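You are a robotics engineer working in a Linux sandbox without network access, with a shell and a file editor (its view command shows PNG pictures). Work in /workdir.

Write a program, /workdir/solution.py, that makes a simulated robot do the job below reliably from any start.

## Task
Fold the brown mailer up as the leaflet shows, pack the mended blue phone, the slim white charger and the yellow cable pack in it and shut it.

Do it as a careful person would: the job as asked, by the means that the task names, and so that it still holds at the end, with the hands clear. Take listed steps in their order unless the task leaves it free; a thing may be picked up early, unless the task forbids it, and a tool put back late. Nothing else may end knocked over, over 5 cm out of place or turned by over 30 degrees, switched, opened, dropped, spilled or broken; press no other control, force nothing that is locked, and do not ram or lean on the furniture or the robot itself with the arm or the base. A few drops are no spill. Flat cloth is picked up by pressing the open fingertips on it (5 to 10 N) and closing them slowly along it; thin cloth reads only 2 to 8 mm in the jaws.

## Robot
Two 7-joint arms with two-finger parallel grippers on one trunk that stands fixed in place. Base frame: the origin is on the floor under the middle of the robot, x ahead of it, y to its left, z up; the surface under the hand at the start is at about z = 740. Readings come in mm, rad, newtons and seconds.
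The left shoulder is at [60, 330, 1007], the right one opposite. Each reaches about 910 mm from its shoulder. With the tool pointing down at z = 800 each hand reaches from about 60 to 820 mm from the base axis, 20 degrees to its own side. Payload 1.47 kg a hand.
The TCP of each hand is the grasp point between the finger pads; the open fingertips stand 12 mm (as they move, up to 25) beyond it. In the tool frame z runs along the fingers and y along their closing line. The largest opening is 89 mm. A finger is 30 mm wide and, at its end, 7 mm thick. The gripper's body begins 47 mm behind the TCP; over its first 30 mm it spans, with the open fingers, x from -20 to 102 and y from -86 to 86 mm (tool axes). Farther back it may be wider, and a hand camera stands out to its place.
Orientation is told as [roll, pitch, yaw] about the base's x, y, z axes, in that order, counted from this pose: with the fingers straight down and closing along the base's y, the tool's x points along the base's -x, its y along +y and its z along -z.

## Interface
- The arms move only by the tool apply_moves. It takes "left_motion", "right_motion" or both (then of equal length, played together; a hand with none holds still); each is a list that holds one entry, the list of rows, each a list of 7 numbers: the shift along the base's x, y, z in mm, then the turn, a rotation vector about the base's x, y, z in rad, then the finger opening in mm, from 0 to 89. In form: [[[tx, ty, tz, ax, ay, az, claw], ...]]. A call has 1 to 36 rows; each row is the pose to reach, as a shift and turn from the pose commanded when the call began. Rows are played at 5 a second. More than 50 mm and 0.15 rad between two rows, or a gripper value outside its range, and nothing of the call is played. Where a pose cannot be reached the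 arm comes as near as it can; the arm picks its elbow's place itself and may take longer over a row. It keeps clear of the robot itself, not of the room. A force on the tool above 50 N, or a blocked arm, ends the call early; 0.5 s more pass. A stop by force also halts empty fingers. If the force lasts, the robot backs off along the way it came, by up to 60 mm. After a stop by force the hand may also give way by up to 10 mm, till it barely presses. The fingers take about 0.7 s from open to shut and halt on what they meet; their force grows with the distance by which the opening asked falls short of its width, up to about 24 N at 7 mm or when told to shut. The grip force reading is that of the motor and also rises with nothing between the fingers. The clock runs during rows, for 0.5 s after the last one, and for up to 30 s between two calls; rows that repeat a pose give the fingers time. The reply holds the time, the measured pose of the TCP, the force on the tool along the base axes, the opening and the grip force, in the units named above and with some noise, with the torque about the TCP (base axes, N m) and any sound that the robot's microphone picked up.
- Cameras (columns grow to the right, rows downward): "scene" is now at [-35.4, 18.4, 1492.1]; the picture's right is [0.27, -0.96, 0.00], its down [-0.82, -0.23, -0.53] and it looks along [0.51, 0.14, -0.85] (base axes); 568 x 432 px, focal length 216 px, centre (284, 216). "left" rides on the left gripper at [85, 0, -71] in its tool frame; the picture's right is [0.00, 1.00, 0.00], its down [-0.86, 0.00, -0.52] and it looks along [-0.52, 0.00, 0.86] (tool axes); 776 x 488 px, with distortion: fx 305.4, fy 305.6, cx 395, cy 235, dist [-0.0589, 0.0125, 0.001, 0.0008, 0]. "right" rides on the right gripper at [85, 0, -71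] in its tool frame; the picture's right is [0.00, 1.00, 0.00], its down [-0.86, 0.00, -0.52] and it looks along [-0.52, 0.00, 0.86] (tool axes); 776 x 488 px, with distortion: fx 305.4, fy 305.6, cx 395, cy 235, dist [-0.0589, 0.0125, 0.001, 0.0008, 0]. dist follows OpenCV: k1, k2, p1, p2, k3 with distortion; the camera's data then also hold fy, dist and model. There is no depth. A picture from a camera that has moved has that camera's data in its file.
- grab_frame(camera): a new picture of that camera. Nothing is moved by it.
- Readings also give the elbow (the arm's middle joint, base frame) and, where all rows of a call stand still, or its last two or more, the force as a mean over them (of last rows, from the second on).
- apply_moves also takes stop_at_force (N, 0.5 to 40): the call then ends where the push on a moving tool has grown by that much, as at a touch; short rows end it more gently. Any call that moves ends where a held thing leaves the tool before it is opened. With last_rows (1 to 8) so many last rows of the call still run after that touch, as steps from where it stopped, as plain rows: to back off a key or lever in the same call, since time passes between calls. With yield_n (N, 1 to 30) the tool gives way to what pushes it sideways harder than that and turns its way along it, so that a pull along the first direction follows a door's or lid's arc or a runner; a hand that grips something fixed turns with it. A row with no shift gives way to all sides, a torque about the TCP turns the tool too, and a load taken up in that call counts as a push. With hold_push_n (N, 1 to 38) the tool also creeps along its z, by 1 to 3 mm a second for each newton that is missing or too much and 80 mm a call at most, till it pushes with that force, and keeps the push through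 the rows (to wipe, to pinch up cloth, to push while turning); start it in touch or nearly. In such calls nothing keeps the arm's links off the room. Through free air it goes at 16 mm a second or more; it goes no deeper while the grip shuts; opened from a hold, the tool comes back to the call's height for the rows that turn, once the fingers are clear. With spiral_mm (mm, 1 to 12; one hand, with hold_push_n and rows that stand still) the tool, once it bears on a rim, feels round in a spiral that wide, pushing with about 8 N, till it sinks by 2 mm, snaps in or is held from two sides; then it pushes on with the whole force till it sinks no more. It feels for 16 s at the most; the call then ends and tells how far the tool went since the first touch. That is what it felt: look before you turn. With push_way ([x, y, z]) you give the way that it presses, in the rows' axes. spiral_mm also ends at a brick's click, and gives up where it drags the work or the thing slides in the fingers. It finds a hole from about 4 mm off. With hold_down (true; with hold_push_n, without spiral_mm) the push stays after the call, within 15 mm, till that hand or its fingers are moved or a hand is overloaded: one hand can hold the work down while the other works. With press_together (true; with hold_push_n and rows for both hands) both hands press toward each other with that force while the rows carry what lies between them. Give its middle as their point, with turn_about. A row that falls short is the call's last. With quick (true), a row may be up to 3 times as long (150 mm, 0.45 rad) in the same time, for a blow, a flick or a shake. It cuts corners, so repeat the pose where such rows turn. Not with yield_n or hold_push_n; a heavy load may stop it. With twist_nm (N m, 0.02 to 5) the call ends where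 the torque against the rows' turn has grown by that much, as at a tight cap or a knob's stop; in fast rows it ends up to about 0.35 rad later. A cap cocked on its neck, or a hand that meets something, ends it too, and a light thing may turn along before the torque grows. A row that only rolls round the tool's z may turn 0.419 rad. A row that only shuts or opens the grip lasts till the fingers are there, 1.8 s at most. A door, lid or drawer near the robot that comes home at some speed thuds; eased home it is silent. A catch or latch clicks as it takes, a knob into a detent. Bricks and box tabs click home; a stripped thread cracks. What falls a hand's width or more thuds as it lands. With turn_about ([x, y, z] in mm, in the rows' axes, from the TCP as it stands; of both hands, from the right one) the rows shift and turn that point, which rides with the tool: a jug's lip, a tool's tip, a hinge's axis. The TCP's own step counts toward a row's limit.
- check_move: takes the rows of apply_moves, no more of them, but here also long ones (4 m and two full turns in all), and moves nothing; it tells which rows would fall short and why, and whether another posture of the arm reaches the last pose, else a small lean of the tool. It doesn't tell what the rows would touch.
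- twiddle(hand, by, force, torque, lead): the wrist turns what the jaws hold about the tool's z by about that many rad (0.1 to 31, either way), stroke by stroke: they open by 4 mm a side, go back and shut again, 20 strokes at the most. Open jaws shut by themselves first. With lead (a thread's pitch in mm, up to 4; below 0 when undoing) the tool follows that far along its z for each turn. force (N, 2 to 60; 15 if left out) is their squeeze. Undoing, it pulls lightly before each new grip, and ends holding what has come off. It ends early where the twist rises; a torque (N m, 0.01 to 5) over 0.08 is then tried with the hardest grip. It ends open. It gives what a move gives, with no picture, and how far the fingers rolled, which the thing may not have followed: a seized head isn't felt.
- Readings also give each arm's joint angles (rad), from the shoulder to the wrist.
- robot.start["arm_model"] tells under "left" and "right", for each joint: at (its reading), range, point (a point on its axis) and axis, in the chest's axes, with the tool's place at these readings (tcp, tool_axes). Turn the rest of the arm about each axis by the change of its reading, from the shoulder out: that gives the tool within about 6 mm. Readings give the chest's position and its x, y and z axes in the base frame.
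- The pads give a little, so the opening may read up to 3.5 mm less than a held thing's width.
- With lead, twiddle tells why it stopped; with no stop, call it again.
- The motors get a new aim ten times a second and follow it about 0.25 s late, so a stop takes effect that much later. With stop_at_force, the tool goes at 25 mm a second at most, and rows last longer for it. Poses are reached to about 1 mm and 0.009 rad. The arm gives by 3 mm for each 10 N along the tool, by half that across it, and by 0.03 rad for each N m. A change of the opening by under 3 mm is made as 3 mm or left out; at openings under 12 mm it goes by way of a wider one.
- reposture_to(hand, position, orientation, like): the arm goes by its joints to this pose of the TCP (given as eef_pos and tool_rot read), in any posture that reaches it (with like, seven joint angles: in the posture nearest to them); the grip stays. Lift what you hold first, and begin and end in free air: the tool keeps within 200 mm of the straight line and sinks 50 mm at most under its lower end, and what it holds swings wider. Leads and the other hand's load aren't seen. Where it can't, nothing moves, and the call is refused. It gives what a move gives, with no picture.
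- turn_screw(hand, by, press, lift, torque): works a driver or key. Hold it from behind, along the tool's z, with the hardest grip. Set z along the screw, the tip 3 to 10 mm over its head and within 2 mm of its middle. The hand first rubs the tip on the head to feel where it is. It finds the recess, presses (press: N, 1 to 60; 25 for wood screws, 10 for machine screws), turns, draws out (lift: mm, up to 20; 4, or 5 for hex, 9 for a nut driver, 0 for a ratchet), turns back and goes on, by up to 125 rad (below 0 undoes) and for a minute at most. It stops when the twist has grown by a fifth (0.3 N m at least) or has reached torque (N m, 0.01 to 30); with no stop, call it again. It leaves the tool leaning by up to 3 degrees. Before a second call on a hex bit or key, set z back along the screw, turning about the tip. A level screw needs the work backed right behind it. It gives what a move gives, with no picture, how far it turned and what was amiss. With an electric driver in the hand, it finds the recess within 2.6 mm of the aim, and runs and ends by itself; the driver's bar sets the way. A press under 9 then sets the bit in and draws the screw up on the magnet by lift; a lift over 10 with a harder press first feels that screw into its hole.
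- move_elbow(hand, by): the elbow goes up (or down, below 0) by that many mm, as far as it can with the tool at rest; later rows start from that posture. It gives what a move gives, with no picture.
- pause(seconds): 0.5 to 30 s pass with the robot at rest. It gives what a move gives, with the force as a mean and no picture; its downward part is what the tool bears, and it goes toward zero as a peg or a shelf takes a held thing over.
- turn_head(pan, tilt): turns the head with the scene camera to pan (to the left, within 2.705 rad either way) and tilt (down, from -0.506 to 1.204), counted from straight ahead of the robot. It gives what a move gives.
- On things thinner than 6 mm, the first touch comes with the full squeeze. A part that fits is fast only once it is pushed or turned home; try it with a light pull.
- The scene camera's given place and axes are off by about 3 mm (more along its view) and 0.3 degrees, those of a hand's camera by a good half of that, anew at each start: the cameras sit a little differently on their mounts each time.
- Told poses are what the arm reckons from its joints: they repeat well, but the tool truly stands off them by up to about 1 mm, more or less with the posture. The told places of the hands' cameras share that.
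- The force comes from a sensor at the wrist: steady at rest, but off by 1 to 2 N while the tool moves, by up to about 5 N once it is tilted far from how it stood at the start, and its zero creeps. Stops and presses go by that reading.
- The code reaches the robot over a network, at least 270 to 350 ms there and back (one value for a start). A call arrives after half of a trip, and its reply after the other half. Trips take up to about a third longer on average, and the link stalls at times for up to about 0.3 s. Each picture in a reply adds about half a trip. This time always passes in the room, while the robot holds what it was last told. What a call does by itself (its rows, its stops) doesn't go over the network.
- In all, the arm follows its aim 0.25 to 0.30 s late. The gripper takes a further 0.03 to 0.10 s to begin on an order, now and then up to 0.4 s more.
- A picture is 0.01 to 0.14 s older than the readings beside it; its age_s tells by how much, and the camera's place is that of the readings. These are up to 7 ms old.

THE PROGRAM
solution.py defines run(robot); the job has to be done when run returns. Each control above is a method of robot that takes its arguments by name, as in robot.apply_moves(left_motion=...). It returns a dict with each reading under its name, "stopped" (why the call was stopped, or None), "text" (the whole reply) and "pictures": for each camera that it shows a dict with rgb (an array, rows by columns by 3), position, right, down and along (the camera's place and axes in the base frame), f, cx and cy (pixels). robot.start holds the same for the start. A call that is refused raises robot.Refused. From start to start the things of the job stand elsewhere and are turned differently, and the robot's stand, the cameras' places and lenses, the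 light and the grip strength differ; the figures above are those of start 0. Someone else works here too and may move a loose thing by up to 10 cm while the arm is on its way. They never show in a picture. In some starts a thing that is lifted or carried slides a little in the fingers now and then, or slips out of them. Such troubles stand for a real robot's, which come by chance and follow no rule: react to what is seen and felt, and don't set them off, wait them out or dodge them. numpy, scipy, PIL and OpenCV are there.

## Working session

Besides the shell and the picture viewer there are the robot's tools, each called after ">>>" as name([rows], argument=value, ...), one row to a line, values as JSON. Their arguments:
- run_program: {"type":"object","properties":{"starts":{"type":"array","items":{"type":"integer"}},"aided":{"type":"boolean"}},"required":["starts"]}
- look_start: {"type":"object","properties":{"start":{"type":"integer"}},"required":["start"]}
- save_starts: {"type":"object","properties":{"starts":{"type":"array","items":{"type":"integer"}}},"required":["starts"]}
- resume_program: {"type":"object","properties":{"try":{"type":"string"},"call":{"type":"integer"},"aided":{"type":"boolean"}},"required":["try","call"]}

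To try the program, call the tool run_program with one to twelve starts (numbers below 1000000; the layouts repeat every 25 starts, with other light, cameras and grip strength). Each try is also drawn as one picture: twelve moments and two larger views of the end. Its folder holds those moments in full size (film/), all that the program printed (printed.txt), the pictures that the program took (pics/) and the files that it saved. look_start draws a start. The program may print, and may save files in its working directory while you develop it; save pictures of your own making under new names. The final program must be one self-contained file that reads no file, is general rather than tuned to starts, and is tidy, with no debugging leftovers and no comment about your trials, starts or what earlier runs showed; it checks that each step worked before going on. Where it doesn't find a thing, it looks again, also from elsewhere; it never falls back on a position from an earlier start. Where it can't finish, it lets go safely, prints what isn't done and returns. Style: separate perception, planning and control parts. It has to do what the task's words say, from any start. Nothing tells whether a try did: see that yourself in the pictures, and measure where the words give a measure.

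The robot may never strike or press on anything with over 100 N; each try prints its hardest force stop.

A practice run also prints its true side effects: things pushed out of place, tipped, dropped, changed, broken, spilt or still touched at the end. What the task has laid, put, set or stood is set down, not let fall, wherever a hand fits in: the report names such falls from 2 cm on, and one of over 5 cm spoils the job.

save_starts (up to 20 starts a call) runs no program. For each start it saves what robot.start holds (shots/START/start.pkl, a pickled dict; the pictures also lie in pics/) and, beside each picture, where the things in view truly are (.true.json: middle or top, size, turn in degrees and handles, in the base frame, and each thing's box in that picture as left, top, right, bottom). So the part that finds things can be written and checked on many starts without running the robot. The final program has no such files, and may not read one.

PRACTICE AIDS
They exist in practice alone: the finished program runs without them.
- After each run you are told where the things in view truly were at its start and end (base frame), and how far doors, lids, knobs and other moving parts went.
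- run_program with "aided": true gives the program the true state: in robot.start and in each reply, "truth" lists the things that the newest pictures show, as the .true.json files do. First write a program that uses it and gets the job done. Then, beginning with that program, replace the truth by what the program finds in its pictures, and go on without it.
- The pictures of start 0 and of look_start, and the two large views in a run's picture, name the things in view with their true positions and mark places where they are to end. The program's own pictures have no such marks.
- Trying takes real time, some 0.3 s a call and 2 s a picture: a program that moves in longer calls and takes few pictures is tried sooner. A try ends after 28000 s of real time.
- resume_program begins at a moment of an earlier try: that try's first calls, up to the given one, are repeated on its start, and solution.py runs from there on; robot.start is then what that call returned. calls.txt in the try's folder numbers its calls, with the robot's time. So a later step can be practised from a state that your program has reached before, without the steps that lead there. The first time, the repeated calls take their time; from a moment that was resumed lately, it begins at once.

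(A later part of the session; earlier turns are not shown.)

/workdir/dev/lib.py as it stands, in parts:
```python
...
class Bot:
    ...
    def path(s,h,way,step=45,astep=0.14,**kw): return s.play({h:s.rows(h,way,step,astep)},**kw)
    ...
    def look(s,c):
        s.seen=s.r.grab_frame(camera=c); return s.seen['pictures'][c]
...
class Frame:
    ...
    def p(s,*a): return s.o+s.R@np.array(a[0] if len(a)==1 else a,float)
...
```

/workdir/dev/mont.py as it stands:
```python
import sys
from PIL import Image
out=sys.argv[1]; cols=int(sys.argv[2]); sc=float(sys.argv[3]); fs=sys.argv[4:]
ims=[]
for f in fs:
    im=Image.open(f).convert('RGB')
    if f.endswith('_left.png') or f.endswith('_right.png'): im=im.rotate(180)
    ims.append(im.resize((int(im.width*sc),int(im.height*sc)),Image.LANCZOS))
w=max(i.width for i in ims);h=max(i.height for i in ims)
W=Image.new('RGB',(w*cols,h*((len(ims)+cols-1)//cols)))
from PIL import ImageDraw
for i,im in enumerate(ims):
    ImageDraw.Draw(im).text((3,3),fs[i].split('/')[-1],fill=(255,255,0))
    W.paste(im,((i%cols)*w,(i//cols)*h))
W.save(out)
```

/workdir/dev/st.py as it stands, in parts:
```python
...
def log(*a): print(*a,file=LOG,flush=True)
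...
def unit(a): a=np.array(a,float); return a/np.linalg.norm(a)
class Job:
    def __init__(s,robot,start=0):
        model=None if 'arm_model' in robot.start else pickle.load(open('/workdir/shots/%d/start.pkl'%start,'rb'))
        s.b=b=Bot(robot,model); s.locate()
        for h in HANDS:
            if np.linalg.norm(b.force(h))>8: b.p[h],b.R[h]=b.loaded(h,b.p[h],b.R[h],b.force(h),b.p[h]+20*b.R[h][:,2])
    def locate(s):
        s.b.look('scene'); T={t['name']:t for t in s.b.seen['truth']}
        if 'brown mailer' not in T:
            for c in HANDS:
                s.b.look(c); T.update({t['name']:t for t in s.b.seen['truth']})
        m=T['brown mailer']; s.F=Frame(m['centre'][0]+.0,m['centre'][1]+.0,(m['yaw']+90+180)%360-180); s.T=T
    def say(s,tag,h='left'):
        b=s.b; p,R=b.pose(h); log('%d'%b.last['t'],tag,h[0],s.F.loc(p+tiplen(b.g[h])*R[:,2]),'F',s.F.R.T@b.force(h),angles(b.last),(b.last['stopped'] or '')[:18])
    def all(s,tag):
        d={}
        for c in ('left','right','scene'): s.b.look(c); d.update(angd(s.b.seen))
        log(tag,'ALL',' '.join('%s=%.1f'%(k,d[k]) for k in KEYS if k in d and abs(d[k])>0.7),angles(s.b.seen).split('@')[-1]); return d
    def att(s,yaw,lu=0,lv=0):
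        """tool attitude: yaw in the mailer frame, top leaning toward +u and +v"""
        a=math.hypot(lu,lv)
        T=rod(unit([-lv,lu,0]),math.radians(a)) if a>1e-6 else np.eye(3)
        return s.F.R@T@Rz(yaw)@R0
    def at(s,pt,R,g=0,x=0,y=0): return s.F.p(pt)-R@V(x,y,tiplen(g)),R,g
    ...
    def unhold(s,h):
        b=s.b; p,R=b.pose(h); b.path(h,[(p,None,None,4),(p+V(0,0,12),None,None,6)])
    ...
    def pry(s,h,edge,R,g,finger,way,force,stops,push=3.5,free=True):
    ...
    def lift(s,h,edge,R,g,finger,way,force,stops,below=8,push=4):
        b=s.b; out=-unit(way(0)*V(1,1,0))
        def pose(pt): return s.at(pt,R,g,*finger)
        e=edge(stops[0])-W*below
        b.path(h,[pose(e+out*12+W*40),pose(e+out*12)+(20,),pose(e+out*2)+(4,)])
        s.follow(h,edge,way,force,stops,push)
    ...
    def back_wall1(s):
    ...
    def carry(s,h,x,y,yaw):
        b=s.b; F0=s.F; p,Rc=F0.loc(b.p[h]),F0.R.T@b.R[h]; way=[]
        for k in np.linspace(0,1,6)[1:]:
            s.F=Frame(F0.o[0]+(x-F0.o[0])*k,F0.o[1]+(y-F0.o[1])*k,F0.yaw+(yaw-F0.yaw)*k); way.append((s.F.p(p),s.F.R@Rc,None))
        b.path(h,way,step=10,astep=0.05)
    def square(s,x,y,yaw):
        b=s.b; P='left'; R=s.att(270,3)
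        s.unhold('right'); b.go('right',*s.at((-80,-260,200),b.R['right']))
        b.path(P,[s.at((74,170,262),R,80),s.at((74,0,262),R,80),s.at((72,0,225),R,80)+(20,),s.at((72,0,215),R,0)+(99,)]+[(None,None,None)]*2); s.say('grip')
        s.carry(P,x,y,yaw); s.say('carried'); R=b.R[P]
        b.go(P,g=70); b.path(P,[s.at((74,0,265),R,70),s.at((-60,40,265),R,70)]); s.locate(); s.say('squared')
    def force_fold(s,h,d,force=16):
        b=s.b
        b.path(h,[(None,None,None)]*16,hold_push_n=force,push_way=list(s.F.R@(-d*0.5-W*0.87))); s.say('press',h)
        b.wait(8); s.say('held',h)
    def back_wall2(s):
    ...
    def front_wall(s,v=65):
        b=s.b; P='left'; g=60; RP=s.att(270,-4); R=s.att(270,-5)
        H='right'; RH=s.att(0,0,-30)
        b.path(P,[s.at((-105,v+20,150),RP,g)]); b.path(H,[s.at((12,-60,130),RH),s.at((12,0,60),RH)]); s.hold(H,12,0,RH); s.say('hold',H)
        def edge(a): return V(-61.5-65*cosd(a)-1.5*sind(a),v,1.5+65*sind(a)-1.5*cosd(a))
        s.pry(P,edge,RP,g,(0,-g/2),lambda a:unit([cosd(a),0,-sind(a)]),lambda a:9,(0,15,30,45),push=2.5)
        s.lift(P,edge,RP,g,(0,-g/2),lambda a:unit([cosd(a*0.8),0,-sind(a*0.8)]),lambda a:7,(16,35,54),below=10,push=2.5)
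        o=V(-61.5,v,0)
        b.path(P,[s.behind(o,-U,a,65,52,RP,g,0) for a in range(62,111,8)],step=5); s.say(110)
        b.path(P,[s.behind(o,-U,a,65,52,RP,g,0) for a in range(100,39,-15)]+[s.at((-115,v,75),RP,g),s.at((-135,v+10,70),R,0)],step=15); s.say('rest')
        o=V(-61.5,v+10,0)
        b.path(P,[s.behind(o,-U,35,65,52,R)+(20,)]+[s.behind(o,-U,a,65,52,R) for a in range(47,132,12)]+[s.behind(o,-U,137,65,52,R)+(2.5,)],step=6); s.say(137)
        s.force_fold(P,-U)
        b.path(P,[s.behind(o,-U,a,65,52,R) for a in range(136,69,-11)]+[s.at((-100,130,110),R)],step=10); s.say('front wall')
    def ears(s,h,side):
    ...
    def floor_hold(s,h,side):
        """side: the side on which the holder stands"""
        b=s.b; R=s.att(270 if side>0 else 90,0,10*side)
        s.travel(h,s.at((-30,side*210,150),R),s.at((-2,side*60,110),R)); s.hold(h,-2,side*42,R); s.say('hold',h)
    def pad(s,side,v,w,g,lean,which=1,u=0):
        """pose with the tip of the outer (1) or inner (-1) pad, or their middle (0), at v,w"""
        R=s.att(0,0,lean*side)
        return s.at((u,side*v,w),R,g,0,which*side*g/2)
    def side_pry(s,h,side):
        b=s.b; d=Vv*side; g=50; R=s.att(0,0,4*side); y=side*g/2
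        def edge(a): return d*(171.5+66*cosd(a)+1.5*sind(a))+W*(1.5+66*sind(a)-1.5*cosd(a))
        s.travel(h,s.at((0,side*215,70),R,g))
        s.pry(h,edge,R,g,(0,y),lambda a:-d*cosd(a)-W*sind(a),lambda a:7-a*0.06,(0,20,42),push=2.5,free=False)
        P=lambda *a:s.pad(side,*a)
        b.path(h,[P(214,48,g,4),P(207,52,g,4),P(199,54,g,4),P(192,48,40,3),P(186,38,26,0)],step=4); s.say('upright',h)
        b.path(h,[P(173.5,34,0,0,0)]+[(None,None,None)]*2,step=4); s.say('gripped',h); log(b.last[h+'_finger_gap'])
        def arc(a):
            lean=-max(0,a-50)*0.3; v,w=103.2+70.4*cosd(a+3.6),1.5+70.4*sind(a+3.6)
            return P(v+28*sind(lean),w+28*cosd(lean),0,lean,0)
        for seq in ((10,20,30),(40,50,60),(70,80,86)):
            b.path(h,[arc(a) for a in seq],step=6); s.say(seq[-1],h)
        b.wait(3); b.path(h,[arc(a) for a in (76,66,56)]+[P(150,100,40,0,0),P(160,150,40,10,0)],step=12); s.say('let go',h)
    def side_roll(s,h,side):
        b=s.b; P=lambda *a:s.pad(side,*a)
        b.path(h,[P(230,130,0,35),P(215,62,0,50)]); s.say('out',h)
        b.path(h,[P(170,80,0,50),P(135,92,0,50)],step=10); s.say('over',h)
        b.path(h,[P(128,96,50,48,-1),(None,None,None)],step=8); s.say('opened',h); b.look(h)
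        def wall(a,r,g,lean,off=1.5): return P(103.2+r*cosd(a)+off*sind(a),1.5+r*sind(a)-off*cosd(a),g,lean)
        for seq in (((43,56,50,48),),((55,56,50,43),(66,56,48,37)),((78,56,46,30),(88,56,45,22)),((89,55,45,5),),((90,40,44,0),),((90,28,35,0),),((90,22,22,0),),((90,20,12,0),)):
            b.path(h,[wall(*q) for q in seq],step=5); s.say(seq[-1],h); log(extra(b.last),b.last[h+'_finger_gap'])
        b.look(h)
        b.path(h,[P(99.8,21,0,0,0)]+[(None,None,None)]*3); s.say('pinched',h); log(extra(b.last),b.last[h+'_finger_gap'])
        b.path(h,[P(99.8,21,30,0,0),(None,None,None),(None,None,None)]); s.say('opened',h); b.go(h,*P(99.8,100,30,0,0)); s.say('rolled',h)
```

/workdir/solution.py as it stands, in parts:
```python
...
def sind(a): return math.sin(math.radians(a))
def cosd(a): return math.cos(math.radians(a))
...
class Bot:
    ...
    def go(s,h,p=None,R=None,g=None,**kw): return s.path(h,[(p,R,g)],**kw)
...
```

```bash
cd /workdir; cat >> dev/st.py <<'E'
    def nudge(s,h,side):
        b=s.b; R=s.att(0,0,50*side)
        def tip(u,v,w): return s.at((u,side*v,w),R)
        b.path(h,[tip(-115,170,70),tip(-115,88,52),tip(-95,88,52),tip(-75,88,52)+(5,)]); s.say('front nudged',h)
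        b.path(h,[tip(-100,88,52)+(8,),tip(-100,175,100),tip(135,175,130),tip(135,118,130),tip(105,118,130),tip(66,118,130)+(6,)]); s.say('back nudged',h)
        b.path(h,[tip(105,118,130)+(8,),tip(115,180,130),tip(0,200,110)]); s.say('nudged',h)
E
cat > dev/x.py <<'E'
def run(robot):
    s=Job(robot); b=s.b; b.g={'left':0,'right':0}
    s.nudge('right',-1); s.all('nudged')
    s.side_pry('right',-1); b.look('right'); s.side_roll('right',-1); s.all('right side')
E
./mk
```

```text
(no output)
```

>>> resume_program(try="038_start0", call=99, aided=true)

```text
start 0: the program ran to its end; ended at 362 s after 42 calls; force stops 0; side effects: mailer is still touched; picture: runs/041_start0/film.png
truly, at the start (base frame, mm): brown mailer middle [423.0, 274.0, 741.0], turned -108.0 degrees; mended blue phone middle [585.0, -119.0, 754.0], turned 172.0 degrees; brown mailer inside top [427.0, 273.0, 743.0], turned -108.0 degrees; slim white charger middle [491.0, -106.0, 754.0], turned 172.0 degrees; yellow cable pack middle [406.0, -95.0, 754.0], turned 82.0 degrees; small job board middle [486.0, -106.0, 759.0], turned 82.0 degrees; brown mailer back wall middle [513.0, 246.0, 741.0], turned to -0.0 degrees (shut 90.0, open 0.0); brown mailer lid middle [601.0, 218.0, 741.0], turned to -0.0 degrees (shut 90.0, open 0.0); brown mailer right back ear middle [474.0, 125.0, 741.0], turned to 0.0 degrees (shut 90.0, open 0.0); brown mailer left back ear middle [550.0, 368.0, 741.0], turned to 0.0 degrees (shut 90.0, open 0.0); brown mailer right outer wall middle [383.0, 144.0, 741.0], turned to 0.0 degrees (shut 90.0, open 0.0); brown mailer left outer wall middle [464.0, 404.0, 741.0], turned to 0.0 degrees (shut 90.0, open 0.0); brown mailer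 front wall middle [334.0, 302.0, 741.0], turned to 0.0 degrees (shut 90.0, open 0.0); brown mailer right inner wall middle [361.0, 77.0, 741.0], turned to 0.0 degrees (shut 90.0, open 0.0); brown mailer right lid wing middle [567.0, 107.0, 741.0], turned to 0.0 degrees (shut 90.0, open 0.0); brown mailer left lid wing middle [637.0, 329.0, 741.0], turned to 0.0 degrees (shut 90.0, open 0.0)
truly, at the end (base frame, mm): brown mailer middle [468.0, 288.0, 741.0], turned -79.0 degrees; mended blue phone middle [585.0, -119.0, 754.0], turned 172.0 degrees; brown mailer inside top [472.0, 289.0, 743.0], turned -79.0 degrees; slim white charger middle [491.0, -106.0, 754.0], turned 172.0 degrees; yellow cable pack middle [406.0, -95.0, 754.0], turned 82.0 degrees; brown mailer left back ear middle [484.0, 394.0, 774.0], turned to 86.8 degrees (shut 90.0, open 0.0); brown mailer left front ear middle [411.0, 378.0, 777.0], turned to 90.4 degrees (shut 90.0, open 0.0); brown mailer right lid wing middle [556.0, 187.0, 867.0], turned to 1.3 degrees (shut 90.0, open 0.0); brown mailer back wall middle [530.0, 300.0, 774.0], turned to 87.5 degrees (shut 90.0, open 0.0); brown mailer front wall middle [403.0, 275.0, 773.0], turned to 80.6 degrees (shut 90.0, open 0.0); brown mailer left outer wall middle [442.0, 421.0, 742.0], turned to 0.1 degrees (shut 90.0, open 0.0); brown mailer right front ear middle [449.0, 181.0, 777.0], turned to 88.3 degrees (shut 90.0, open 0.0); brown mailer right back ear middle [523.0, 196.0, 774.0], turned to 88.8 degrees (shut 90.0, open 0.0); brown mailer lid middle [534.0, 301.0, 866.0], turned to -0.3 degrees (shut 90.0, open 0.0); brown mailer left wall top middle [435.0, 456.0, 742.0], turned to -0.0 degrees (shut 90.0, open 0.0); brown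 mailer right outer wall middle [495.0, 154.0, 741.0], turned to 0.0 degrees (shut 90.0, open 0.0)
truly, parts that move: brown mailer back wall turns from 90 (shut) to 0 (open) degrees: -0 at the start, -0 to 92.2 on the way, 87.5 at the end; brown mailer lid turns from 90 (shut) to 0 (open) degrees: -0 at the start, -0.3 to 0.7 on the way, -0.3 at the end; brown mailer right back ear turns from 90 (shut) to 0 (open) degrees: 0 at the start, 0 to 90.9 on the way, 88.8 at the end; brown mailer left back ear turns from 90 (shut) to 0 (open) degrees: 0 at the start, 0 to 86.9 on the way, 86.8 at the end; brown mailer right outer wall turns from 90 (shut) to 0 (open) degrees: 0 at the start, -0.1 to 0.5 on the way, 0 at the end; brown mailer left outer wall turns from 90 (shut) to 0 (open) degrees: 0 at the start, 0 to 0.1 on the way, 0.1 at the end; brown mailer front wall turns from 90 (shut) to 0 (open) degrees: 0 at the start, 0 to 92.2 on the way, 80.6 at the end; brown mailer right inner wall turns from 90 (shut) to 0 (open) degrees: 0 at the start, 0 to 90.7 on the way, 47.9 at the end
```

```bash
cd /workdir; ./lg 041 1 220 | sed 's/lfe=[0-9.]* //; s/lbe=[0-9.]* //'
```

```text
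288 front nudged r [-75.5 -87.9  51.3] F [0.2 0.6 0.1] fw=92.2 bw=80.4 rfe=88.3 rbe=88.8 @468,288,741 y11 t0 
293 back nudged r [  68.  -119.   129.9] F [ 6.5  2.3 -0.4] fw=80.9 bw=92.2 rbe=88.8 llw=1.0 rlw=13.2 @468,288,741 y11 t0 
296 nudged r [  -0.5 -200.8  109.3] F [ 2.6  1.1 -0.2] fw=80.9 bw=87.7 llw=1.0 rlw=1.4 @468,288,741 y11 t0 
nudged ALL fw=80.9 bw=87.7 llw=1.0 rlw=1.4 468,288,741 y11 t0
303 table r [  -1.1 -221.6    2.4] F [ 0.4  0.2 -0.2] fw=80.9 bw=87.7 rbe=88.8 @468,288,741 y11 t0 stopped in row 6 (
304 pressed r [  -0.3 -221.4    2.1] F [-1.7 -0.7  4.2] fw=80.9 bw=87.7 rbe=88.8 @468,288,741 y11 t0 
308 edge r [   0.2 -212.2    1.7] F [-2.8 -6.8  4.5] fw=80.9 bw=87.7 rfe=88.3 rbe=88.8 @468,288,741 y11 t0 
311 follow 20 r [   0.2 -209.1   22.3] F [ 0.2 -6.   0.8] fw=80.9 bw=87.7 rfe=88.3 rbe=88.8 rwt=8.6 riw=8.6 @468,288,741 y11 t0 
314 follow 42 r [   0.2 -196.2   45.7] F [-0.1 -5.7  2.4] fw=80.9 bw=87.7 rfe=88.3 rbe=88.8 rwt=24.1 riw=16.5 rlw=1.3 @468,288,741 y11 t0 
317 upright r [   1.3 -170.7   42.6] F [-0.2  0.5  5.5] fw=80.9 bw=87.7 rfe=88.3 rbe=88.8 rwt=13.8 riw=88.6 rlw=1.3 @468,288,741 y11 t0 
319 gripped r [   1.  -168.9   42.7] F [-1.1  1.2 10.1] fw=80.8 bw=87.7 rfe=88.3 rbe=88.8 rwt=12.9 riw=90.7 rlw=1.3 @468,288,741 y11 t0 
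30.4
321 30 r [   0.8 -171.2   49.3] F [-0.  -0.1  0. ] fw=80.8 bw=87.6 rfe=88.3 rbe=88.8 rwt=11.3 riw=49.6 rlw=1.3 @468,288,741 y11 t0 stopped in row 4 (
324 60 r [   0.2 -133.5   92.5] F [ 0.2 -0.   0.2] fw=80.8 bw=87.6 rfe=88.2 rbe=88.8 rwt=11.3 riw=48.0 rlw=1.3 @468,288,741 y11 t0 
326 86 r [ -0.3 -97.7  99.8] F [-0.5  0.1  0. ] fw=80.8 bw=87.6 rfe=88.2 rbe=88.8 rlw=1.3 @468,288,741 y11 t0 
334 let go r [  -0.  -160.1  151. ] F [ 0.5  0.2 -0.2] fw=80.8 bw=87.6 rbe=88.8 riw=48.0 llw=1.0 rlw=1.3 @468,288,741 y11 t0 
336 out r [  -0.2 -214.5   61.9] F [2.6 1.6 0.5] fw=80.8 bw=87.6 rwt=11.2 riw=48.0 llw=1.0 @468,288,741 y11 t0 
339 over r [  -0.1 -135.7   91.1] F [2.8 1.1 0.1] fw=80.8 bw=87.6 rfe=88.2 rbe=88.8 rwt=11.2 riw=48.0 rlw=1.3 @468,288,741 y11 t0 
341 opened r [  -0.5 -144.9   77.1] F [2.7 1.3 0.3] fw=80.8 bw=87.6 rfe=88.2 rbe=88.8 rwt=11.2 riw=48.0 rlw=1.3 @468,288,741 y11 t0 
343 (43, 56, 50, 48) r [   0.9 -130.3   59.9] F [ 1.6 -2.7  6.3] fw=80.8 bw=87.6 rfe=88.2 rbe=88.8 rwt=6.8 riw=52.9 rlw=1.3 @468,288,741 y11 t0 
[] 49.6
345 (66, 56, 48, 37) r [   0.2 -108.3   66.2] F [1.8 0.9 0.4] fw=80.8 bw=87.6 rfe=88.2 rbe=88.8 rwt=7.6 riw=48.0 rlw=1.3 @468,288,741 y11 t0 
[] 49.6
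347 (88, 56, 45, 22) r [  0.  -86.5  65.3] F [1.4 0.2 0.4] fw=80.8 bw=87.6 rfe=88.2 rbe=88.8 rwt=7.6 riw=48.0 rlw=1.3 @468,288,741 y11 t0 
[] 46.4
349 (89, 55, 45, 5) r [  0.3 -83.3  58. ] F [0.1 0.5 0. ] fw=80.8 bw=87.6 rfe=88.2 rbe=88.8 rwt=7.6 rlw=1.3 @468,288,741 y11 t0 
[] 46.4
351 (90, 40, 44, 0) r [  0.1 -82.9  41.7] F [0.2 0.7 0.4] fw=80.8 bw=87.6 rfe=88.2 rbe=88.8 rwt=7.6 riw=48.0 rlw=1.3 @468,288,741 y11 t0 
[] 43.5
352 (90, 28, 35, 0) r [ -0.5 -88.   28.5] F [0.  0.2 0. ] fw=80.8 bw=87.6 rfe=88.3 rbe=88.8 rwt=7.6 riw=48.0 rlw=1.3 @468,288,741 y11 t0 
[] 34.9
353 (90, 22, 22, 0) r [  0.8 -93.4  23.2] F [-0.   0.3  0.1] fw=80.8 bw=87.6 rfe=88.4 rbe=88.9 rwt=7.6 riw=48.0 rlw=1.3 @468,288,741 y11 t0 
[] 21.9
355 (90, 20, 12, 0) r [  1.  -98.6  21.4] F [ 0.   0.2 -0.1] fw=80.8 bw=87.5 rfe=88.3 rbe=88.8 rwt=7.6 riw=48.0 rlw=1.3 @468,288,741 y11 t0 
[] 12.1
357 pinched r [  0.1 -99.1  21.7] F [-0.7 -0.4  0.5] fw=80.6 bw=87.5 rfe=90.9 rbe=90.9 rwt=7.6 riw=47.9 rlw=1.3 @468,288,741 y11 t0 
[] 3.2
358 opened r [  0.6 -99.4  20.9] F [0.2 0.4 0. ] fw=80.6 bw=87.5 rfe=88.3 rbe=88.8 rwt=7.6 riw=47.9 rlw=1.3 @468,288,741 y11 t0 
360 rolled r [   0.2 -100.1   99.4] F [ 0.5 -0.1 -0.4] fw=80.6 bw=87.5 rfe=88.3 rbe=88.8 rlw=1.3 @468,288,741 y11 t0 
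right side ALL fw=80.6 bw=87.5 rfe=88.3 rbe=88.8 rlw=1.3 468,288,741 y11 t0
```

```bash
cd /workdir; grep -E " 31[5-9]\.| 32[01]\." runs/041_start0/calls.txt; cat > dev/x.py <<'E'
def run(robot):
    print(robot.start['text']); robot.grab_frame(camera='right'); robot.grab_frame(camera='left')
E
./mk
```

```text
115 317.9 s apply_moves
116 319.5 s apply_moves
117 321.0 s apply_moves
```

>>> resume_program(try="041_start0", call=116, aided=true)

```text
start 0: the program ran to its end; ended at 321 s after 2 calls; force stops 0; side effects: mailer is still touched; mailer right inner is still touched; picture: runs/042_start0/film.png
truly, at the start (base frame, mm): brown mailer middle [423.0, 274.0, 741.0], turned -108.0 degrees; mended blue phone middle [585.0, -119.0, 754.0], turned 172.0 degrees; brown mailer inside top [427.0, 273.0, 743.0], turned -108.0 degrees; slim white charger middle [491.0, -106.0, 754.0], turned 172.0 degrees; yellow cable pack middle [406.0, -95.0, 754.0], turned 82.0 degrees; small job board middle [486.0, -106.0, 759.0], turned 82.0 degrees; brown mailer back wall middle [513.0, 246.0, 741.0], turned to -0.0 degrees (shut 90.0, open 0.0); brown mailer lid middle [601.0, 218.0, 741.0], turned to -0.0 degrees (shut 90.0, open 0.0); brown mailer right back ear middle [474.0, 125.0, 741.0], turned to 0.0 degrees (shut 90.0, open 0.0); brown mailer left back ear middle [550.0, 368.0, 741.0], turned to 0.0 degrees (shut 90.0, open 0.0); brown mailer right outer wall middle [383.0, 144.0, 741.0], turned to 0.0 degrees (shut 90.0, open 0.0); brown mailer left outer wall middle [464.0, 404.0, 741.0], turned to 0.0 degrees (shut 90.0, open 0.0); brown mailer front wall middle [334.0, 302.0, 741.0], turned to 0.0 degrees (shut 90.0, open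 0.0); brown mailer right inner wall middle [361.0, 77.0, 741.0], turned to 0.0 degrees (shut 90.0, open 0.0); brown mailer right lid wing middle [567.0, 107.0, 741.0], turned to 0.0 degrees (shut 90.0, open 0.0); brown mailer left lid wing middle [637.0, 329.0, 741.0], turned to 0.0 degrees (shut 90.0, open 0.0)
truly, at the end (base frame, mm): brown mailer middle [468.0, 288.0, 741.0], turned -79.0 degrees; mended blue phone middle [585.0, -119.0, 754.0], turned 172.0 degrees; brown mailer inside top [472.0, 289.0, 743.0], turned -79.0 degrees; slim white charger middle [491.0, -106.0, 754.0], turned 172.0 degrees; yellow cable pack middle [406.0, -95.0, 754.0], turned 82.0 degrees; brown mailer right inner wall middle [501.0, 123.0, 774.0], turned to 91.6 degrees (shut 90.0, open 0.0); brown mailer left back ear middle [484.0, 394.0, 774.0], turned to 86.8 degrees (shut 90.0, open 0.0); brown mailer right wall top middle [502.0, 119.0, 742.0], turned to 11.8 degrees (shut 90.0, open 0.0); brown mailer left front ear middle [411.0, 378.0, 777.0], turned to 90.5 degrees (shut 90.0, open 0.0); brown mailer right outer wall middle [495.0, 154.0, 741.0], turned to -0.1 degrees (shut 90.0, open 0.0); brown mailer back wall middle [530.0, 300.0, 774.0], turned to 87.6 degrees (shut 90.0, open 0.0); brown mailer right back ear middle [522.0, 196.0, 774.0], turned to 88.8 degrees (shut 90.0, open 0.0); brown mailer right front ear middle [449.0, 181.0, 777.0], turned to 88.3 degrees (shut 90.0, open 0.0); brown mailer front wall middle [403.0, 275.0, 773.0], turned to 80.8 degrees (shut 90.0, open 0.0); brown mailer left outer wall middle [442.0, 421.0, 742.0], turned to 0.1 degrees (shut 90.0, open 0.0); brown mailer right lid wing middle [556.0, 187.0, 867.0], turned to 1.3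 degrees (shut 90.0, open 0.0)
truly, parts that move: brown mailer back wall turns from 90 (shut) to 0 (open) degrees: -0 at the start, -0 to 92.2 on the way, 87.6 at the end; brown mailer lid turns from 90 (shut) to 0 (open) degrees: -0 at the start, -0.3 to 0.7 on the way, -0.3 at the end; brown mailer right back ear turns from 90 (shut) to 0 (open) degrees: 0 at the start, 0 to 88.8 on the way, 88.8 at the end; brown mailer left back ear turns from 90 (shut) to 0 (open) degrees: 0 at the start, 0 to 86.9 on the way, 86.8 at the end; brown mailer right outer wall turns from 90 (shut) to 0 (open) degrees: 0 at the start, -0.1 to 0.4 on the way, -0.1 at the end; brown mailer left outer wall turns from 90 (shut) to 0 (open) degrees: 0 at the start, 0 to 0.1 on the way, 0.1 at the end; brown mailer front wall turns from 90 (shut) to 0 (open) degrees: 0 at the start, 0 to 92.2 on the way, 80.8 at the end; brown mailer right inner wall turns from 90 (shut) to 0 (open) degrees: 0 at the start, 0 to 91.6 on the way, 91.6 at the end
t: 319.5
left_eef_pos: [462.1, 335.8, 768.5]
left_tool_rot: [0.003, -0.166, -1.379]
left_contact_force: [-0.6, -0.5, 29.1]
left_mean force: [-0.4, -0.4, 29.06]
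left_still pressing with: 30
left_ft_torque: [0.3, -0.08, 0.02]
left_finger_gap: 0.0
left_grasp_force: 17.8
left_joint angles: [1.012, 0.372, -1.04, 2.456, 0.874, 0.648, 1.021]
left_elbow: [167.9, 242.9, 1270.1]
right_eef_pos: [501.4, 121.9, 806.8]
right_tool_rot: [0.016, -0.005, 0.194]
right_contact_force: [-1.3, 1.0, 10.1]
right_mean force: [-1.23, 1.08, 9.98]
right_ft_torque: [0.07, 0.06, 0.04]
right_finger_gap: 30.4
right_grasp_force: 13.8
right_joint angles: [0.262, 0.873, 0.744, 1.461, -0.63, 1.045, -2.194]
right_elbow: [292.0, -231.0, 1166.1]
right joints allow a turn about the tool's z of: [5.934, -1.047]
chest position: [-0.5, -0.3, 1006.9]
chest axes: [[1.0, 0.0, 0.0006], [0.0, 1.0, 0.0004], [-0.0006, -0.0004, 1.0]]
head pan, tilt: [0.269, 1.009]
```

```bash
cd /workdir; grep -v joint runs/042_start0/printed.txt | cut -c1-200 | head -30; cp $(ls runs/042_start0/pics/*right.png | tail -1) /tmp/a_right.png; python3 dev/mont.py /tmp/m.png 1 1.3 /tmp/a_right.png
```

```text
t: 319.5
left_eef_pos: [462.1, 335.8, 768.5]
left_tool_rot: [0.003, -0.166, -1.379]
left_contact_force: [-0.6, -0.5, 29.1]
left_mean force: [-0.4, -0.4, 29.06]
left_still pressing with: 30
left_ft_torque: [0.3, -0.08, 0.02]
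left_finger_gap: 0.0
left_grasp_force: 17.8
left_elbow: [167.9, 242.9, 1270.1]
right_eef_pos: [501.4, 121.9, 806.8]
right_tool_rot: [0.016, -0.005, 0.194]
right_contact_force: [-1.3, 1.0, 10.1]
right_mean force: [-1.23, 1.08, 9.98]
right_ft_torque: [0.07, 0.06, 0.04]
right_finger_gap: 30.4
right_grasp_force: 13.8
right_elbow: [292.0, -231.0, 1166.1]
chest position: [-0.5, -0.3, 1006.9]
chest axes: [[1.0, 0.0, 0.0006], [0.0, 1.0, 0.0004], [-0.0006, -0.0004, 1.0]]
head pan, tilt: [0.269, 1.009]
```

View /tmp/m.png

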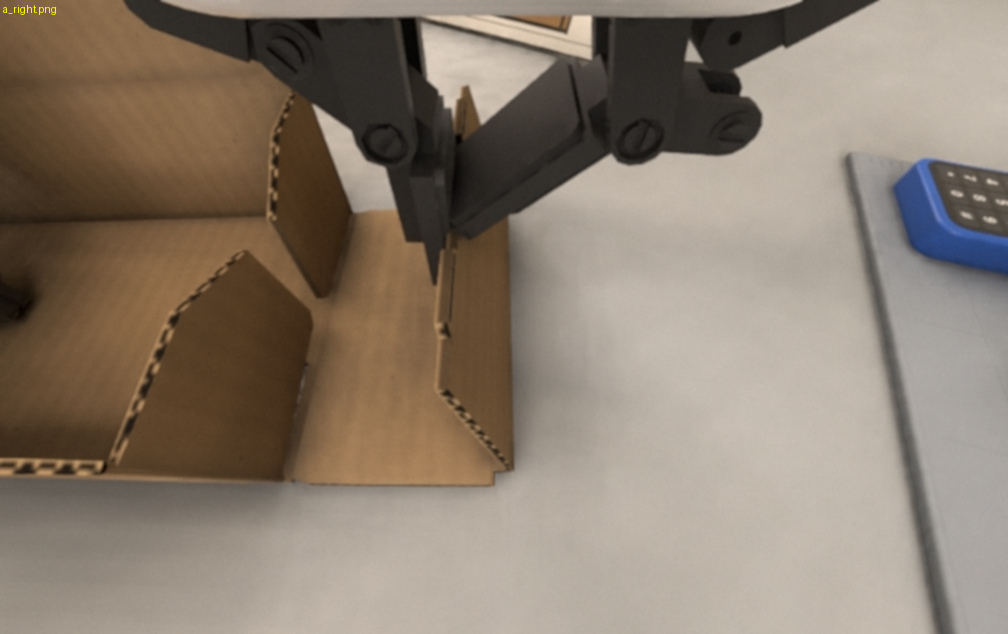

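```bash
cd /workdir; ls runs/040_start0/pics/*right.png; python3 dev/mont.py /tmp/m.png 2 0.9 $(ls runs/040_start0/pics/*right.png | tail -4)
```

```text
runs/040_start0/pics/154_right.png
runs/040_start0/pics/158_right.png
runs/040_start0/pics/168_right.png
runs/040_start0/pics/174_right.png
```

View /tmp/m.png

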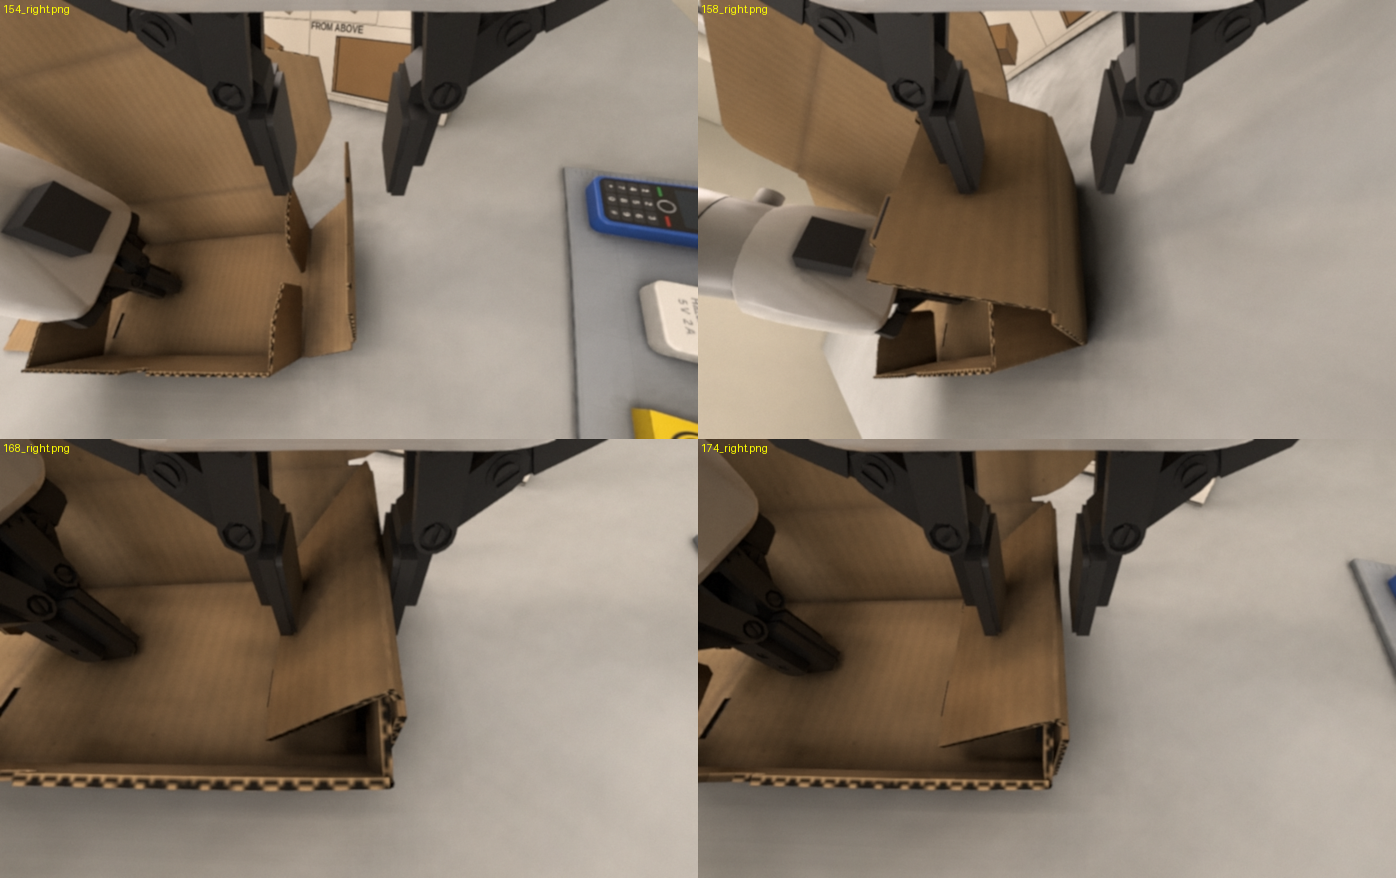

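```bash
cd /workdir; python3 - <<'E'
s=open('dev/st.py').read()
s=s.replace("        s.force_fold(P,-U)\n","        s.force_fold(P,-U,s.front_force)\n")
s=s.replace("class Job:\n","class Job:\n    front_force=28\n")
old=s[s.index("        s.pry(h,edge,R,g,(0,y),lambda a:-d*cosd(a)-W*sind(a),lambda a:7-a*0.06"):s.index("        def arc(a):")]
new='''        s.pry(h,edge,R,g,(0,y),lambda a:-d*cosd(a)-W*sind(a),lambda a:7-a*0.04,(0,18,36,54),push=2.5)
        s.lift(h,edge,R,g,(0,y),lambda a:-d*cosd(a*0.8)-W*sind(a*0.8),lambda a:4,(16,36,56),below=11,push=3)
        P=lambda *a:s.pad(side,*a)
        b.path(h,[P(200,44,g,4),P(192,40,40,3),P(186,36,26,0)],step=4); s.say('upright',h)
        b.path(h,[P(173.5,36,0,0,0)]+[(None,None,None)]*2,step=4); s.say('gripped',h); log(b.last[h+'_finger_gap'])
'''
s=s.replace(old,new).replace("P(v+28*sind(lean),w+28*cosd(lean),0,lean,0)","P(v+31*sind(lean),w+31*cosd(lean),0,lean,0)")
s=s.replace("""        b.path(h,[P(99.8,21,30,0,0),(None,None,None),(None,None,None)]); s.say('opened',h); b.go(h,*P(99.8,100,30,0,0)); s.say('rolled',h)
""","""    def side_leave(s,h,side):
        b=s.b; P=lambda *a:s.pad(side,*a)
        b.path(h,[P(99.8,21,30,0,0),(None,None,None),(None,None,None)]); s.say('opened',h); b.path(h,[P(99.8,100,30,0,0),P(210,140,30,0,0)]); s.say('rolled',h)
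    def floor_leave(s,h,side):
        b=s.b; s.unhold(h); b.path(h,[s.at((-2,side*60,110),b.R[h]),s.at((-30,side*210,150),b.R[h])])
""")
open('dev/st.py','w').write(s)
E
cat > dev/x.py <<'E'
def run(robot):
    s=Job(robot); b=s.b
    s.back_wall1(); s.back_wall2(); s.square(480,290,12); s.front_wall(); s.all('walls')
    s.ears('left',1)
    s.unhold('right'); b.path('right',[s.at((0,-100,120),b.R['right']),s.at((-60,-200,120),b.R['right'])])
    s.floor_hold('left',1); s.locate(); s.ears('right',-1); s.nudge('right',-1); s.all('nudged'); s.locate()
    s.side_pry('right',-1); s.side_roll('right',-1); s.all('right side')
    s.floor_leave('left',1); s.carry('right',480,175,-24); s.say('carried','right'); s.side_leave('right',-1); s.locate(); s.all('moved')
    s.floor_hold('right',-1); s.locate(); s.side_pry('left',1); s.side_roll('left',1); s.side_leave('left',1); s.floor_leave('right',-1); s.all('left side')
E
./mk; sed -n '/^def run/,$p' runs/036_start0/solution.py
```

```text
def run(robot):
    s=Job(robot); F=s.F
    xmin=min(F.p(u,v,0)[0] for u,v in ((-126,156),(-126,-156),(-58,238),(-58,-238)))
    s.back_wall1(); s.back_wall2()
    s.square(max(480,xmin+140),290,12); s.front_wall(); s.all('walls'); s.ears('left',1); s.all('ears')
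```

```bash
cd /workdir; python3 - <<'E'
s=open('dev/x.py').read()
s=s.replace("s=Job(robot); b=s.b\n","s=Job(robot); b=s.b; F=s.F\n    X=max(480,140+min(F.p(u,v,0)[0] for u,v in ((-126,156),(-126,-156),(-58,238),(-58,-238))))\n").replace("s.square(480,","s.square(X,").replace("'right',480,175","'right',X,175")
open('dev/x.py','w').write(s)
E
./mk
```

```text
(no output)
```

>>> run_program(starts=[0,21], aided=true)

```text
start 0: the program crashed; ended at 421 s after 161 calls; force stops 2, the hardest at 50 N; side effects: mailer front is still touched; mailer back is still touched; mailer lid is still touched; mailer left dust is still touched; mailer right side is still touched; mailer right roll is still touched; picture: runs/043_start0/film.png
truly, at the start (base frame, mm): brown mailer middle [423.0, 274.0, 741.0], turned -108.0 degrees; mended blue phone middle [585.0, -119.0, 754.0], turned 172.0 degrees; brown mailer inside top [427.0, 273.0, 743.0], turned -108.0 degrees; slim white charger middle [491.0, -106.0, 754.0], turned 172.0 degrees; yellow cable pack middle [406.0, -95.0, 754.0], turned 82.0 degrees; small job board middle [486.0, -106.0, 759.0], turned 82.0 degrees; brown mailer back wall middle [513.0, 246.0, 741.0], turned to -0.0 degrees (shut 90.0, open 0.0); brown mailer lid middle [601.0, 218.0, 741.0], turned to -0.0 degrees (shut 90.0, open 0.0); brown mailer right back ear middle [474.0, 125.0, 741.0], turned to 0.0 degrees (shut 90.0, open 0.0); brown mailer left back ear middle [550.0, 368.0, 741.0], turned to 0.0 degrees (shut 90.0, open 0.0); brown mailer right outer wall middle [383.0, 144.0, 741.0], turned to 0.0 degrees (shut 90.0, open 0.0); brown mailer left outer wall middle [464.0, 404.0, 741.0], turned to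 0.0 degrees (shut 90.0, open 0.0); brown mailer front wall middle [334.0, 302.0, 741.0], turned to 0.0 degrees (shut 90.0, open 0.0); brown mailer right inner wall middle [361.0, 77.0, 741.0], turned to 0.0 degrees (shut 90.0, open 0.0); brown mailer right lid wing middle [567.0, 107.0, 741.0], turned to 0.0 degrees (shut 90.0, open 0.0); brown mailer left lid wing middle [637.0, 329.0, 741.0], turned to 0.0 degrees (shut 90.0, open 0.0)
truly, at the end (base frame, mm): brown mailer middle [257.0, -50.0, 807.0], turned 5.0 degrees; mended blue phone middle [587.0, -119.0, 753.0], turned 172.0 degrees; slim white charger middle [493.0, -107.0, 753.0], turned 172.0 degrees; yellow cable pack middle [409.0, -95.0, 753.0], turned 82.0 degrees; brown mailer right inner wall middle [339.0, -1.0, 806.0], turned to 126.8 degrees (shut 90.0, open 0.0); brown mailer right front ear middle [353.0, -10.0, 840.0], turned to 90.0 degrees (shut 90.0, open 0.0); brown mailer right outer wall middle [357.0, -9.0, 807.0], turned to 90.4 degrees (shut 90.0, open 0.0); brown mailer left front ear middle [154.0, -26.0, 836.0], turned to 89.9 degrees (shut 90.0, open 0.0); brown mailer left inner wall middle [83.0, -133.0, 807.0], turned to -1.1 degrees (shut 90.0, open 0.0); brown mailer right lid wing middle [364.0, 82.0, 745.0], turned to -1.3 degrees (shut 90.0, open 0.0); brown mailer left back ear middle [154.0, -29.0, 770.0], turned to 86.2 degrees (shut 90.0, open 0.0); brown mailer front wall middle [253.0, -14.0, 866.0], turned to 91.5 degrees (shut 90.0, open 0.0); brown mailer lid middle [248.0, 72.0, 743.0], turned to 1.8 degrees (shut 90.0, open 0.0); brown mailer back wall middle [256.0, -20.0, 744.0], turned to 91.1 degrees (shut 90.0, open 0.0); brown mailer left lid wing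 middle [132.0, 63.0, 742.0], turned to 1.3 degrees (shut 90.0, open 0.0); brown mailer tuck flap middle [241.0, 161.0, 744.0], turned to 0.8 degrees (shut 90.0, open 0.0)
truly, parts that move: brown mailer back wall turns from 90 (shut) to 0 (open) degrees: -0 at the start, -0 to 147.9 on the way, 91.1 at the end; brown mailer lid turns from 90 (shut) to 0 (open) degrees: -0 at the start, -1.8 to 14.5 on the way, 1.8 at the end; brown mailer right back ear turns from 90 (shut) to 0 (open) degrees: 0 at the start, -27.8 to 153.2 on the way, 89.6 at the end; brown mailer left back ear turns from 90 (shut) to 0 (open) degrees: 0 at the start, -27.8 to 149.1 on the way, 86.2 at the end; brown mailer right outer wall turns from 90 (shut) to 0 (open) degrees: 0 at the start, -0.1 to 90.4 on the way, 90.4 at the end; brown mailer left outer wall turns from 90 (shut) to 0 (open) degrees: 0 at the start, -44.1 to 2 on the way, -41.4 at the end; brown mailer front wall turns from 90 (shut) to 0 (open) degrees: 0 at the start, 0 to 137.4 on the way, 91.5 at the end; brown mailer right inner wall turns from 90 (shut) to 0 (open) degrees: 0 at the start, 0 to 126.8 on the way, 126.8 at the end
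wrist near limit right 3.023604551131208
!! 348.5 ol passed its limit at 50 N (the readings are from after the stop); the commanded pose is now the measured one
!! 400.3 ol passed its limit at 50 N (the readings are from after the stop); the commanded pose is now the measured one
!! 412.9 ched as far as the arm can: row 3 (row 3: the arm would meet the robot's body; short by 21.0 mm and 0.105 rad)
!! 414.0 ched as far as the arm can: row 1 (row 1: the arm would meet the robot's body; short by 26.0 mm and 0.052 rad)
!! 416.1 roached as far as the arm can: row 6 (row 6: the arm would meet the robot's body; short by 3.0 mm and 0.0 rad)
!! 418.4 roached as far as the arm can: row 2 (row 2: the arm would meet the robot's body; short by 4.0 mm and 0.0 rad)
Traceback (most recent call last):
  File "solution.py", line 356, in run
    s.floor_hold('right',-1); s.locate(); s.side_pry('left',1); s.side_roll('left',1); s.side_leave('left',1); s.floor_leave('right',-1); s.all('left side')
                                          ~~~~~~~~~~^^^^^^^^^^
  File "solution.py", line 315, in side_pry
    s.pry(h,edge,R,g,(0,y),lambda a:-d*cosd(a)-W*sind(a),lambda a:7-a*0.04,(0,18,36,54),push=2.5)
    ~~~~~^^^^^^^^^^^^^^^^^^^^^^^^^^^^^^^^^^^^^^^^^^^^^^^^^^^^^^^^^^^^^^^^^^^^^^^^^^^^^^^^^^^^^^^^
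  File "solution.py", line 205, in pry
    s.follow(h,edge,way,force,stops,push)
    ~~~~~~~~^^^^^^^^^^^^^^^^^^^^^^^^^^^^^
  File "solution.py", line 191, in follow
    if -b.force(h)@s.F.R@way(stops[0])<0.5*force(stops[0]): raise RuntimeError('no edge')
                                                            ^^^^^^^^^^^^^^^^^^^^^^^^^^^^^
RuntimeError: no edge

start 21: the program crashed; ended at 156 s after 59 calls; force stops 0; side effects: mailer is still touched; mailer front is still touched; picture: runs/043_start21/film.png
truly, at the start (base frame, mm): brown mailer middle [343.0, 337.0, 741.0], turned -115.0 degrees; mended blue phone middle [295.0, -60.0, 754.0], turned 0.0 degrees; brown mailer inside top [347.0, 335.0, 743.0], turned -115.0 degrees; slim white charger middle [390.0, -60.0, 754.0], turned 0.0 degrees; yellow cable pack middle [475.0, -60.0, 754.0], turned -90.0 degrees; small job board middle [395.0, -60.0, 759.0], turned -90.0 degrees; brown mailer right lid wing middle [463.0, 152.0, 741.0], turned to 0.0 degrees (shut 90.0, open 0.0); brown mailer right back ear middle [373.0, 182.0, 741.0], turned to 0.0 degrees (shut 90.0, open 0.0); brown mailer left outer wall middle [401.0, 460.0, 741.0], turned to 0.0 degrees (shut 90.0, open 0.0); brown mailer left wall top middle [417.0, 492.0, 741.0], turned to 0.0 degrees (shut 90.0, open 0.0); brown mailer left back ear middle [482.0, 413.0, 741.0], turned to 0.0 degrees (shut 90.0, open 0.0); brown mailer tuck flap middle [592.0, 219.0, 741.0], turned to -0.0 degrees (shut 90.0, open 0.0); brown mailer lid middle [512.0, 257.0, 741.0], turned to -0.0 degrees (shut 90.0, open 0.0); brown mailer left inner wall middle [432.0, 524.0, 741.0], turned to 0.0 degrees (shut 90.0, open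 0.0); brown mailer right inner wall middle [255.0, 150.0, 741.0], turned to 0.0 degrees (shut 90.0, open 0.0); brown mailer right wall top middle [270.0, 182.0, 741.0], turned to 0.0 degrees (shut 90.0, open 0.0)
truly, at the end (base frame, mm): brown mailer middle [472.0, 290.0, 741.0], turned -79.0 degrees; mended blue phone middle [295.0, -60.0, 754.0], turned 0.0 degrees; brown mailer inside top [476.0, 291.0, 743.0], turned -79.0 degrees; slim white charger middle [390.0, -60.0, 754.0], turned 0.0 degrees; yellow cable pack middle [475.0, -60.0, 754.0], turned -90.0 degrees; brown mailer back wall middle [537.0, 302.0, 774.0], turned to 83.0 degrees (shut 90.0, open 0.0); brown mailer front wall middle [380.0, 273.0, 741.0], turned to 0.0 degrees (shut 90.0, open 0.0); brown mailer left front ear middle [358.0, 398.0, 742.0], turned to 0.1 degrees (shut 90.0, open 0.0); brown mailer left outer wall middle [447.0, 424.0, 742.0], turned to 0.3 degrees (shut 90.0, open 0.0); brown mailer lid middle [547.0, 304.0, 866.0], turned to 1.1 degrees (shut 90.0, open 0.0); brown mailer right outer wall middle [497.0, 156.0, 742.0], turned to 0.7 degrees (shut 90.0, open 0.0); brown mailer right back ear middle [566.0, 178.0, 772.0], turned to -12.6 degrees (shut 90.0, open 0.0); brown mailer left wall top middle [441.0, 459.0, 742.0], turned to -0.0 degrees (shut 90.0, open 0.0); brown mailer left back ear middle [519.0, 428.0, 772.0], turned to -12.5 degrees (shut 90.0, open 0.0); brown mailer right front ear middle [405.0, 148.0, 742.0], turned to 0.3 degrees (shut 90.0, open 0.0); brown mailer right lid wing middle [568.0, 190.0, 866.0], turned to 0.0 degrees (shut 90.0, open 0.0)
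truly, parts that move: brown mailer right lid wing turns from 90 (shut) to 0 (open) degrees: 0 at the start, 0 to 0 on the way, 0 at the end; brown mailer right back ear turns from 90 (shut) to 0 (open) degrees: 0 at the start, -27.8 to 0 on the way, -12.6 at the end; brown mailer left outer wall turns from 90 (shut) to 0 (open) degrees: 0 at the start, 0 to 0.3 on the way, 0.3 at the end; brown mailer left wall top turns from 90 (shut) to 0 (open) degrees: 0 at the start, 0 to 0 on the way, -0 at the end; brown mailer left back ear turns from 90 (shut) to 0 (open) degrees: 0 at the start, -27.8 to 0 on the way, -12.5 at the end; brown mailer tuck flap turns from 90 (shut) to 0 (open) degrees: -0 at the start, -0.6 to 2.3 on the way, 1.4 at the end; brown mailer lid turns from 90 (shut) to 0 (open) degrees: -0 at the start, -1.9 to 13.6 on the way, 1.1 at the end; brown mailer left inner wall turns from 90 (shut) to 0 (open) degrees: 0 at the start, 0 to 0 on the way, -0 at the end
Traceback (most recent call last):
  File "solution.py", line 350, in run
    s.back_wall1(); s.back_wall2(); s.square(X,290,12); s.front_wall(); s.all('walls')
                                                        ~~~~~~~~~~~~^^
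  File "solution.py", line 286, in front_wall
    s.lift(P,edge,RP,g,(0,-g/2),lambda a:unit([cosd(a*0.8),0,-sind(a*0.8)]),lambda a:7,(16,35,54),below=10,push=2.5)
    ~~~~~~^^^^^^^^^^^^^^^^^^^^^^^^^^^^^^^^^^^^^^^^^^^^^^^^^^^^^^^^^^^^^^^^^^^^^^^^^^^^^^^^^^^^^^^^^^^^^^^^^^^^^^^^^^
  File "solution.py", line 212, in lift
    s.follow(h,edge,way,force,stops,push)
    ~~~~~~~~^^^^^^^^^^^^^^^^^^^^^^^^^^^^^
  File "solution.py", line 191, in follow
    if -b.force(h)@s.F.R@way(stops[0])<0.5*force(stops[0]): raise RuntimeError('no edge')
                                                            ^^^^^^^^^^^^^^^^^^^^^^^^^^^^^
RuntimeError: no edge
```

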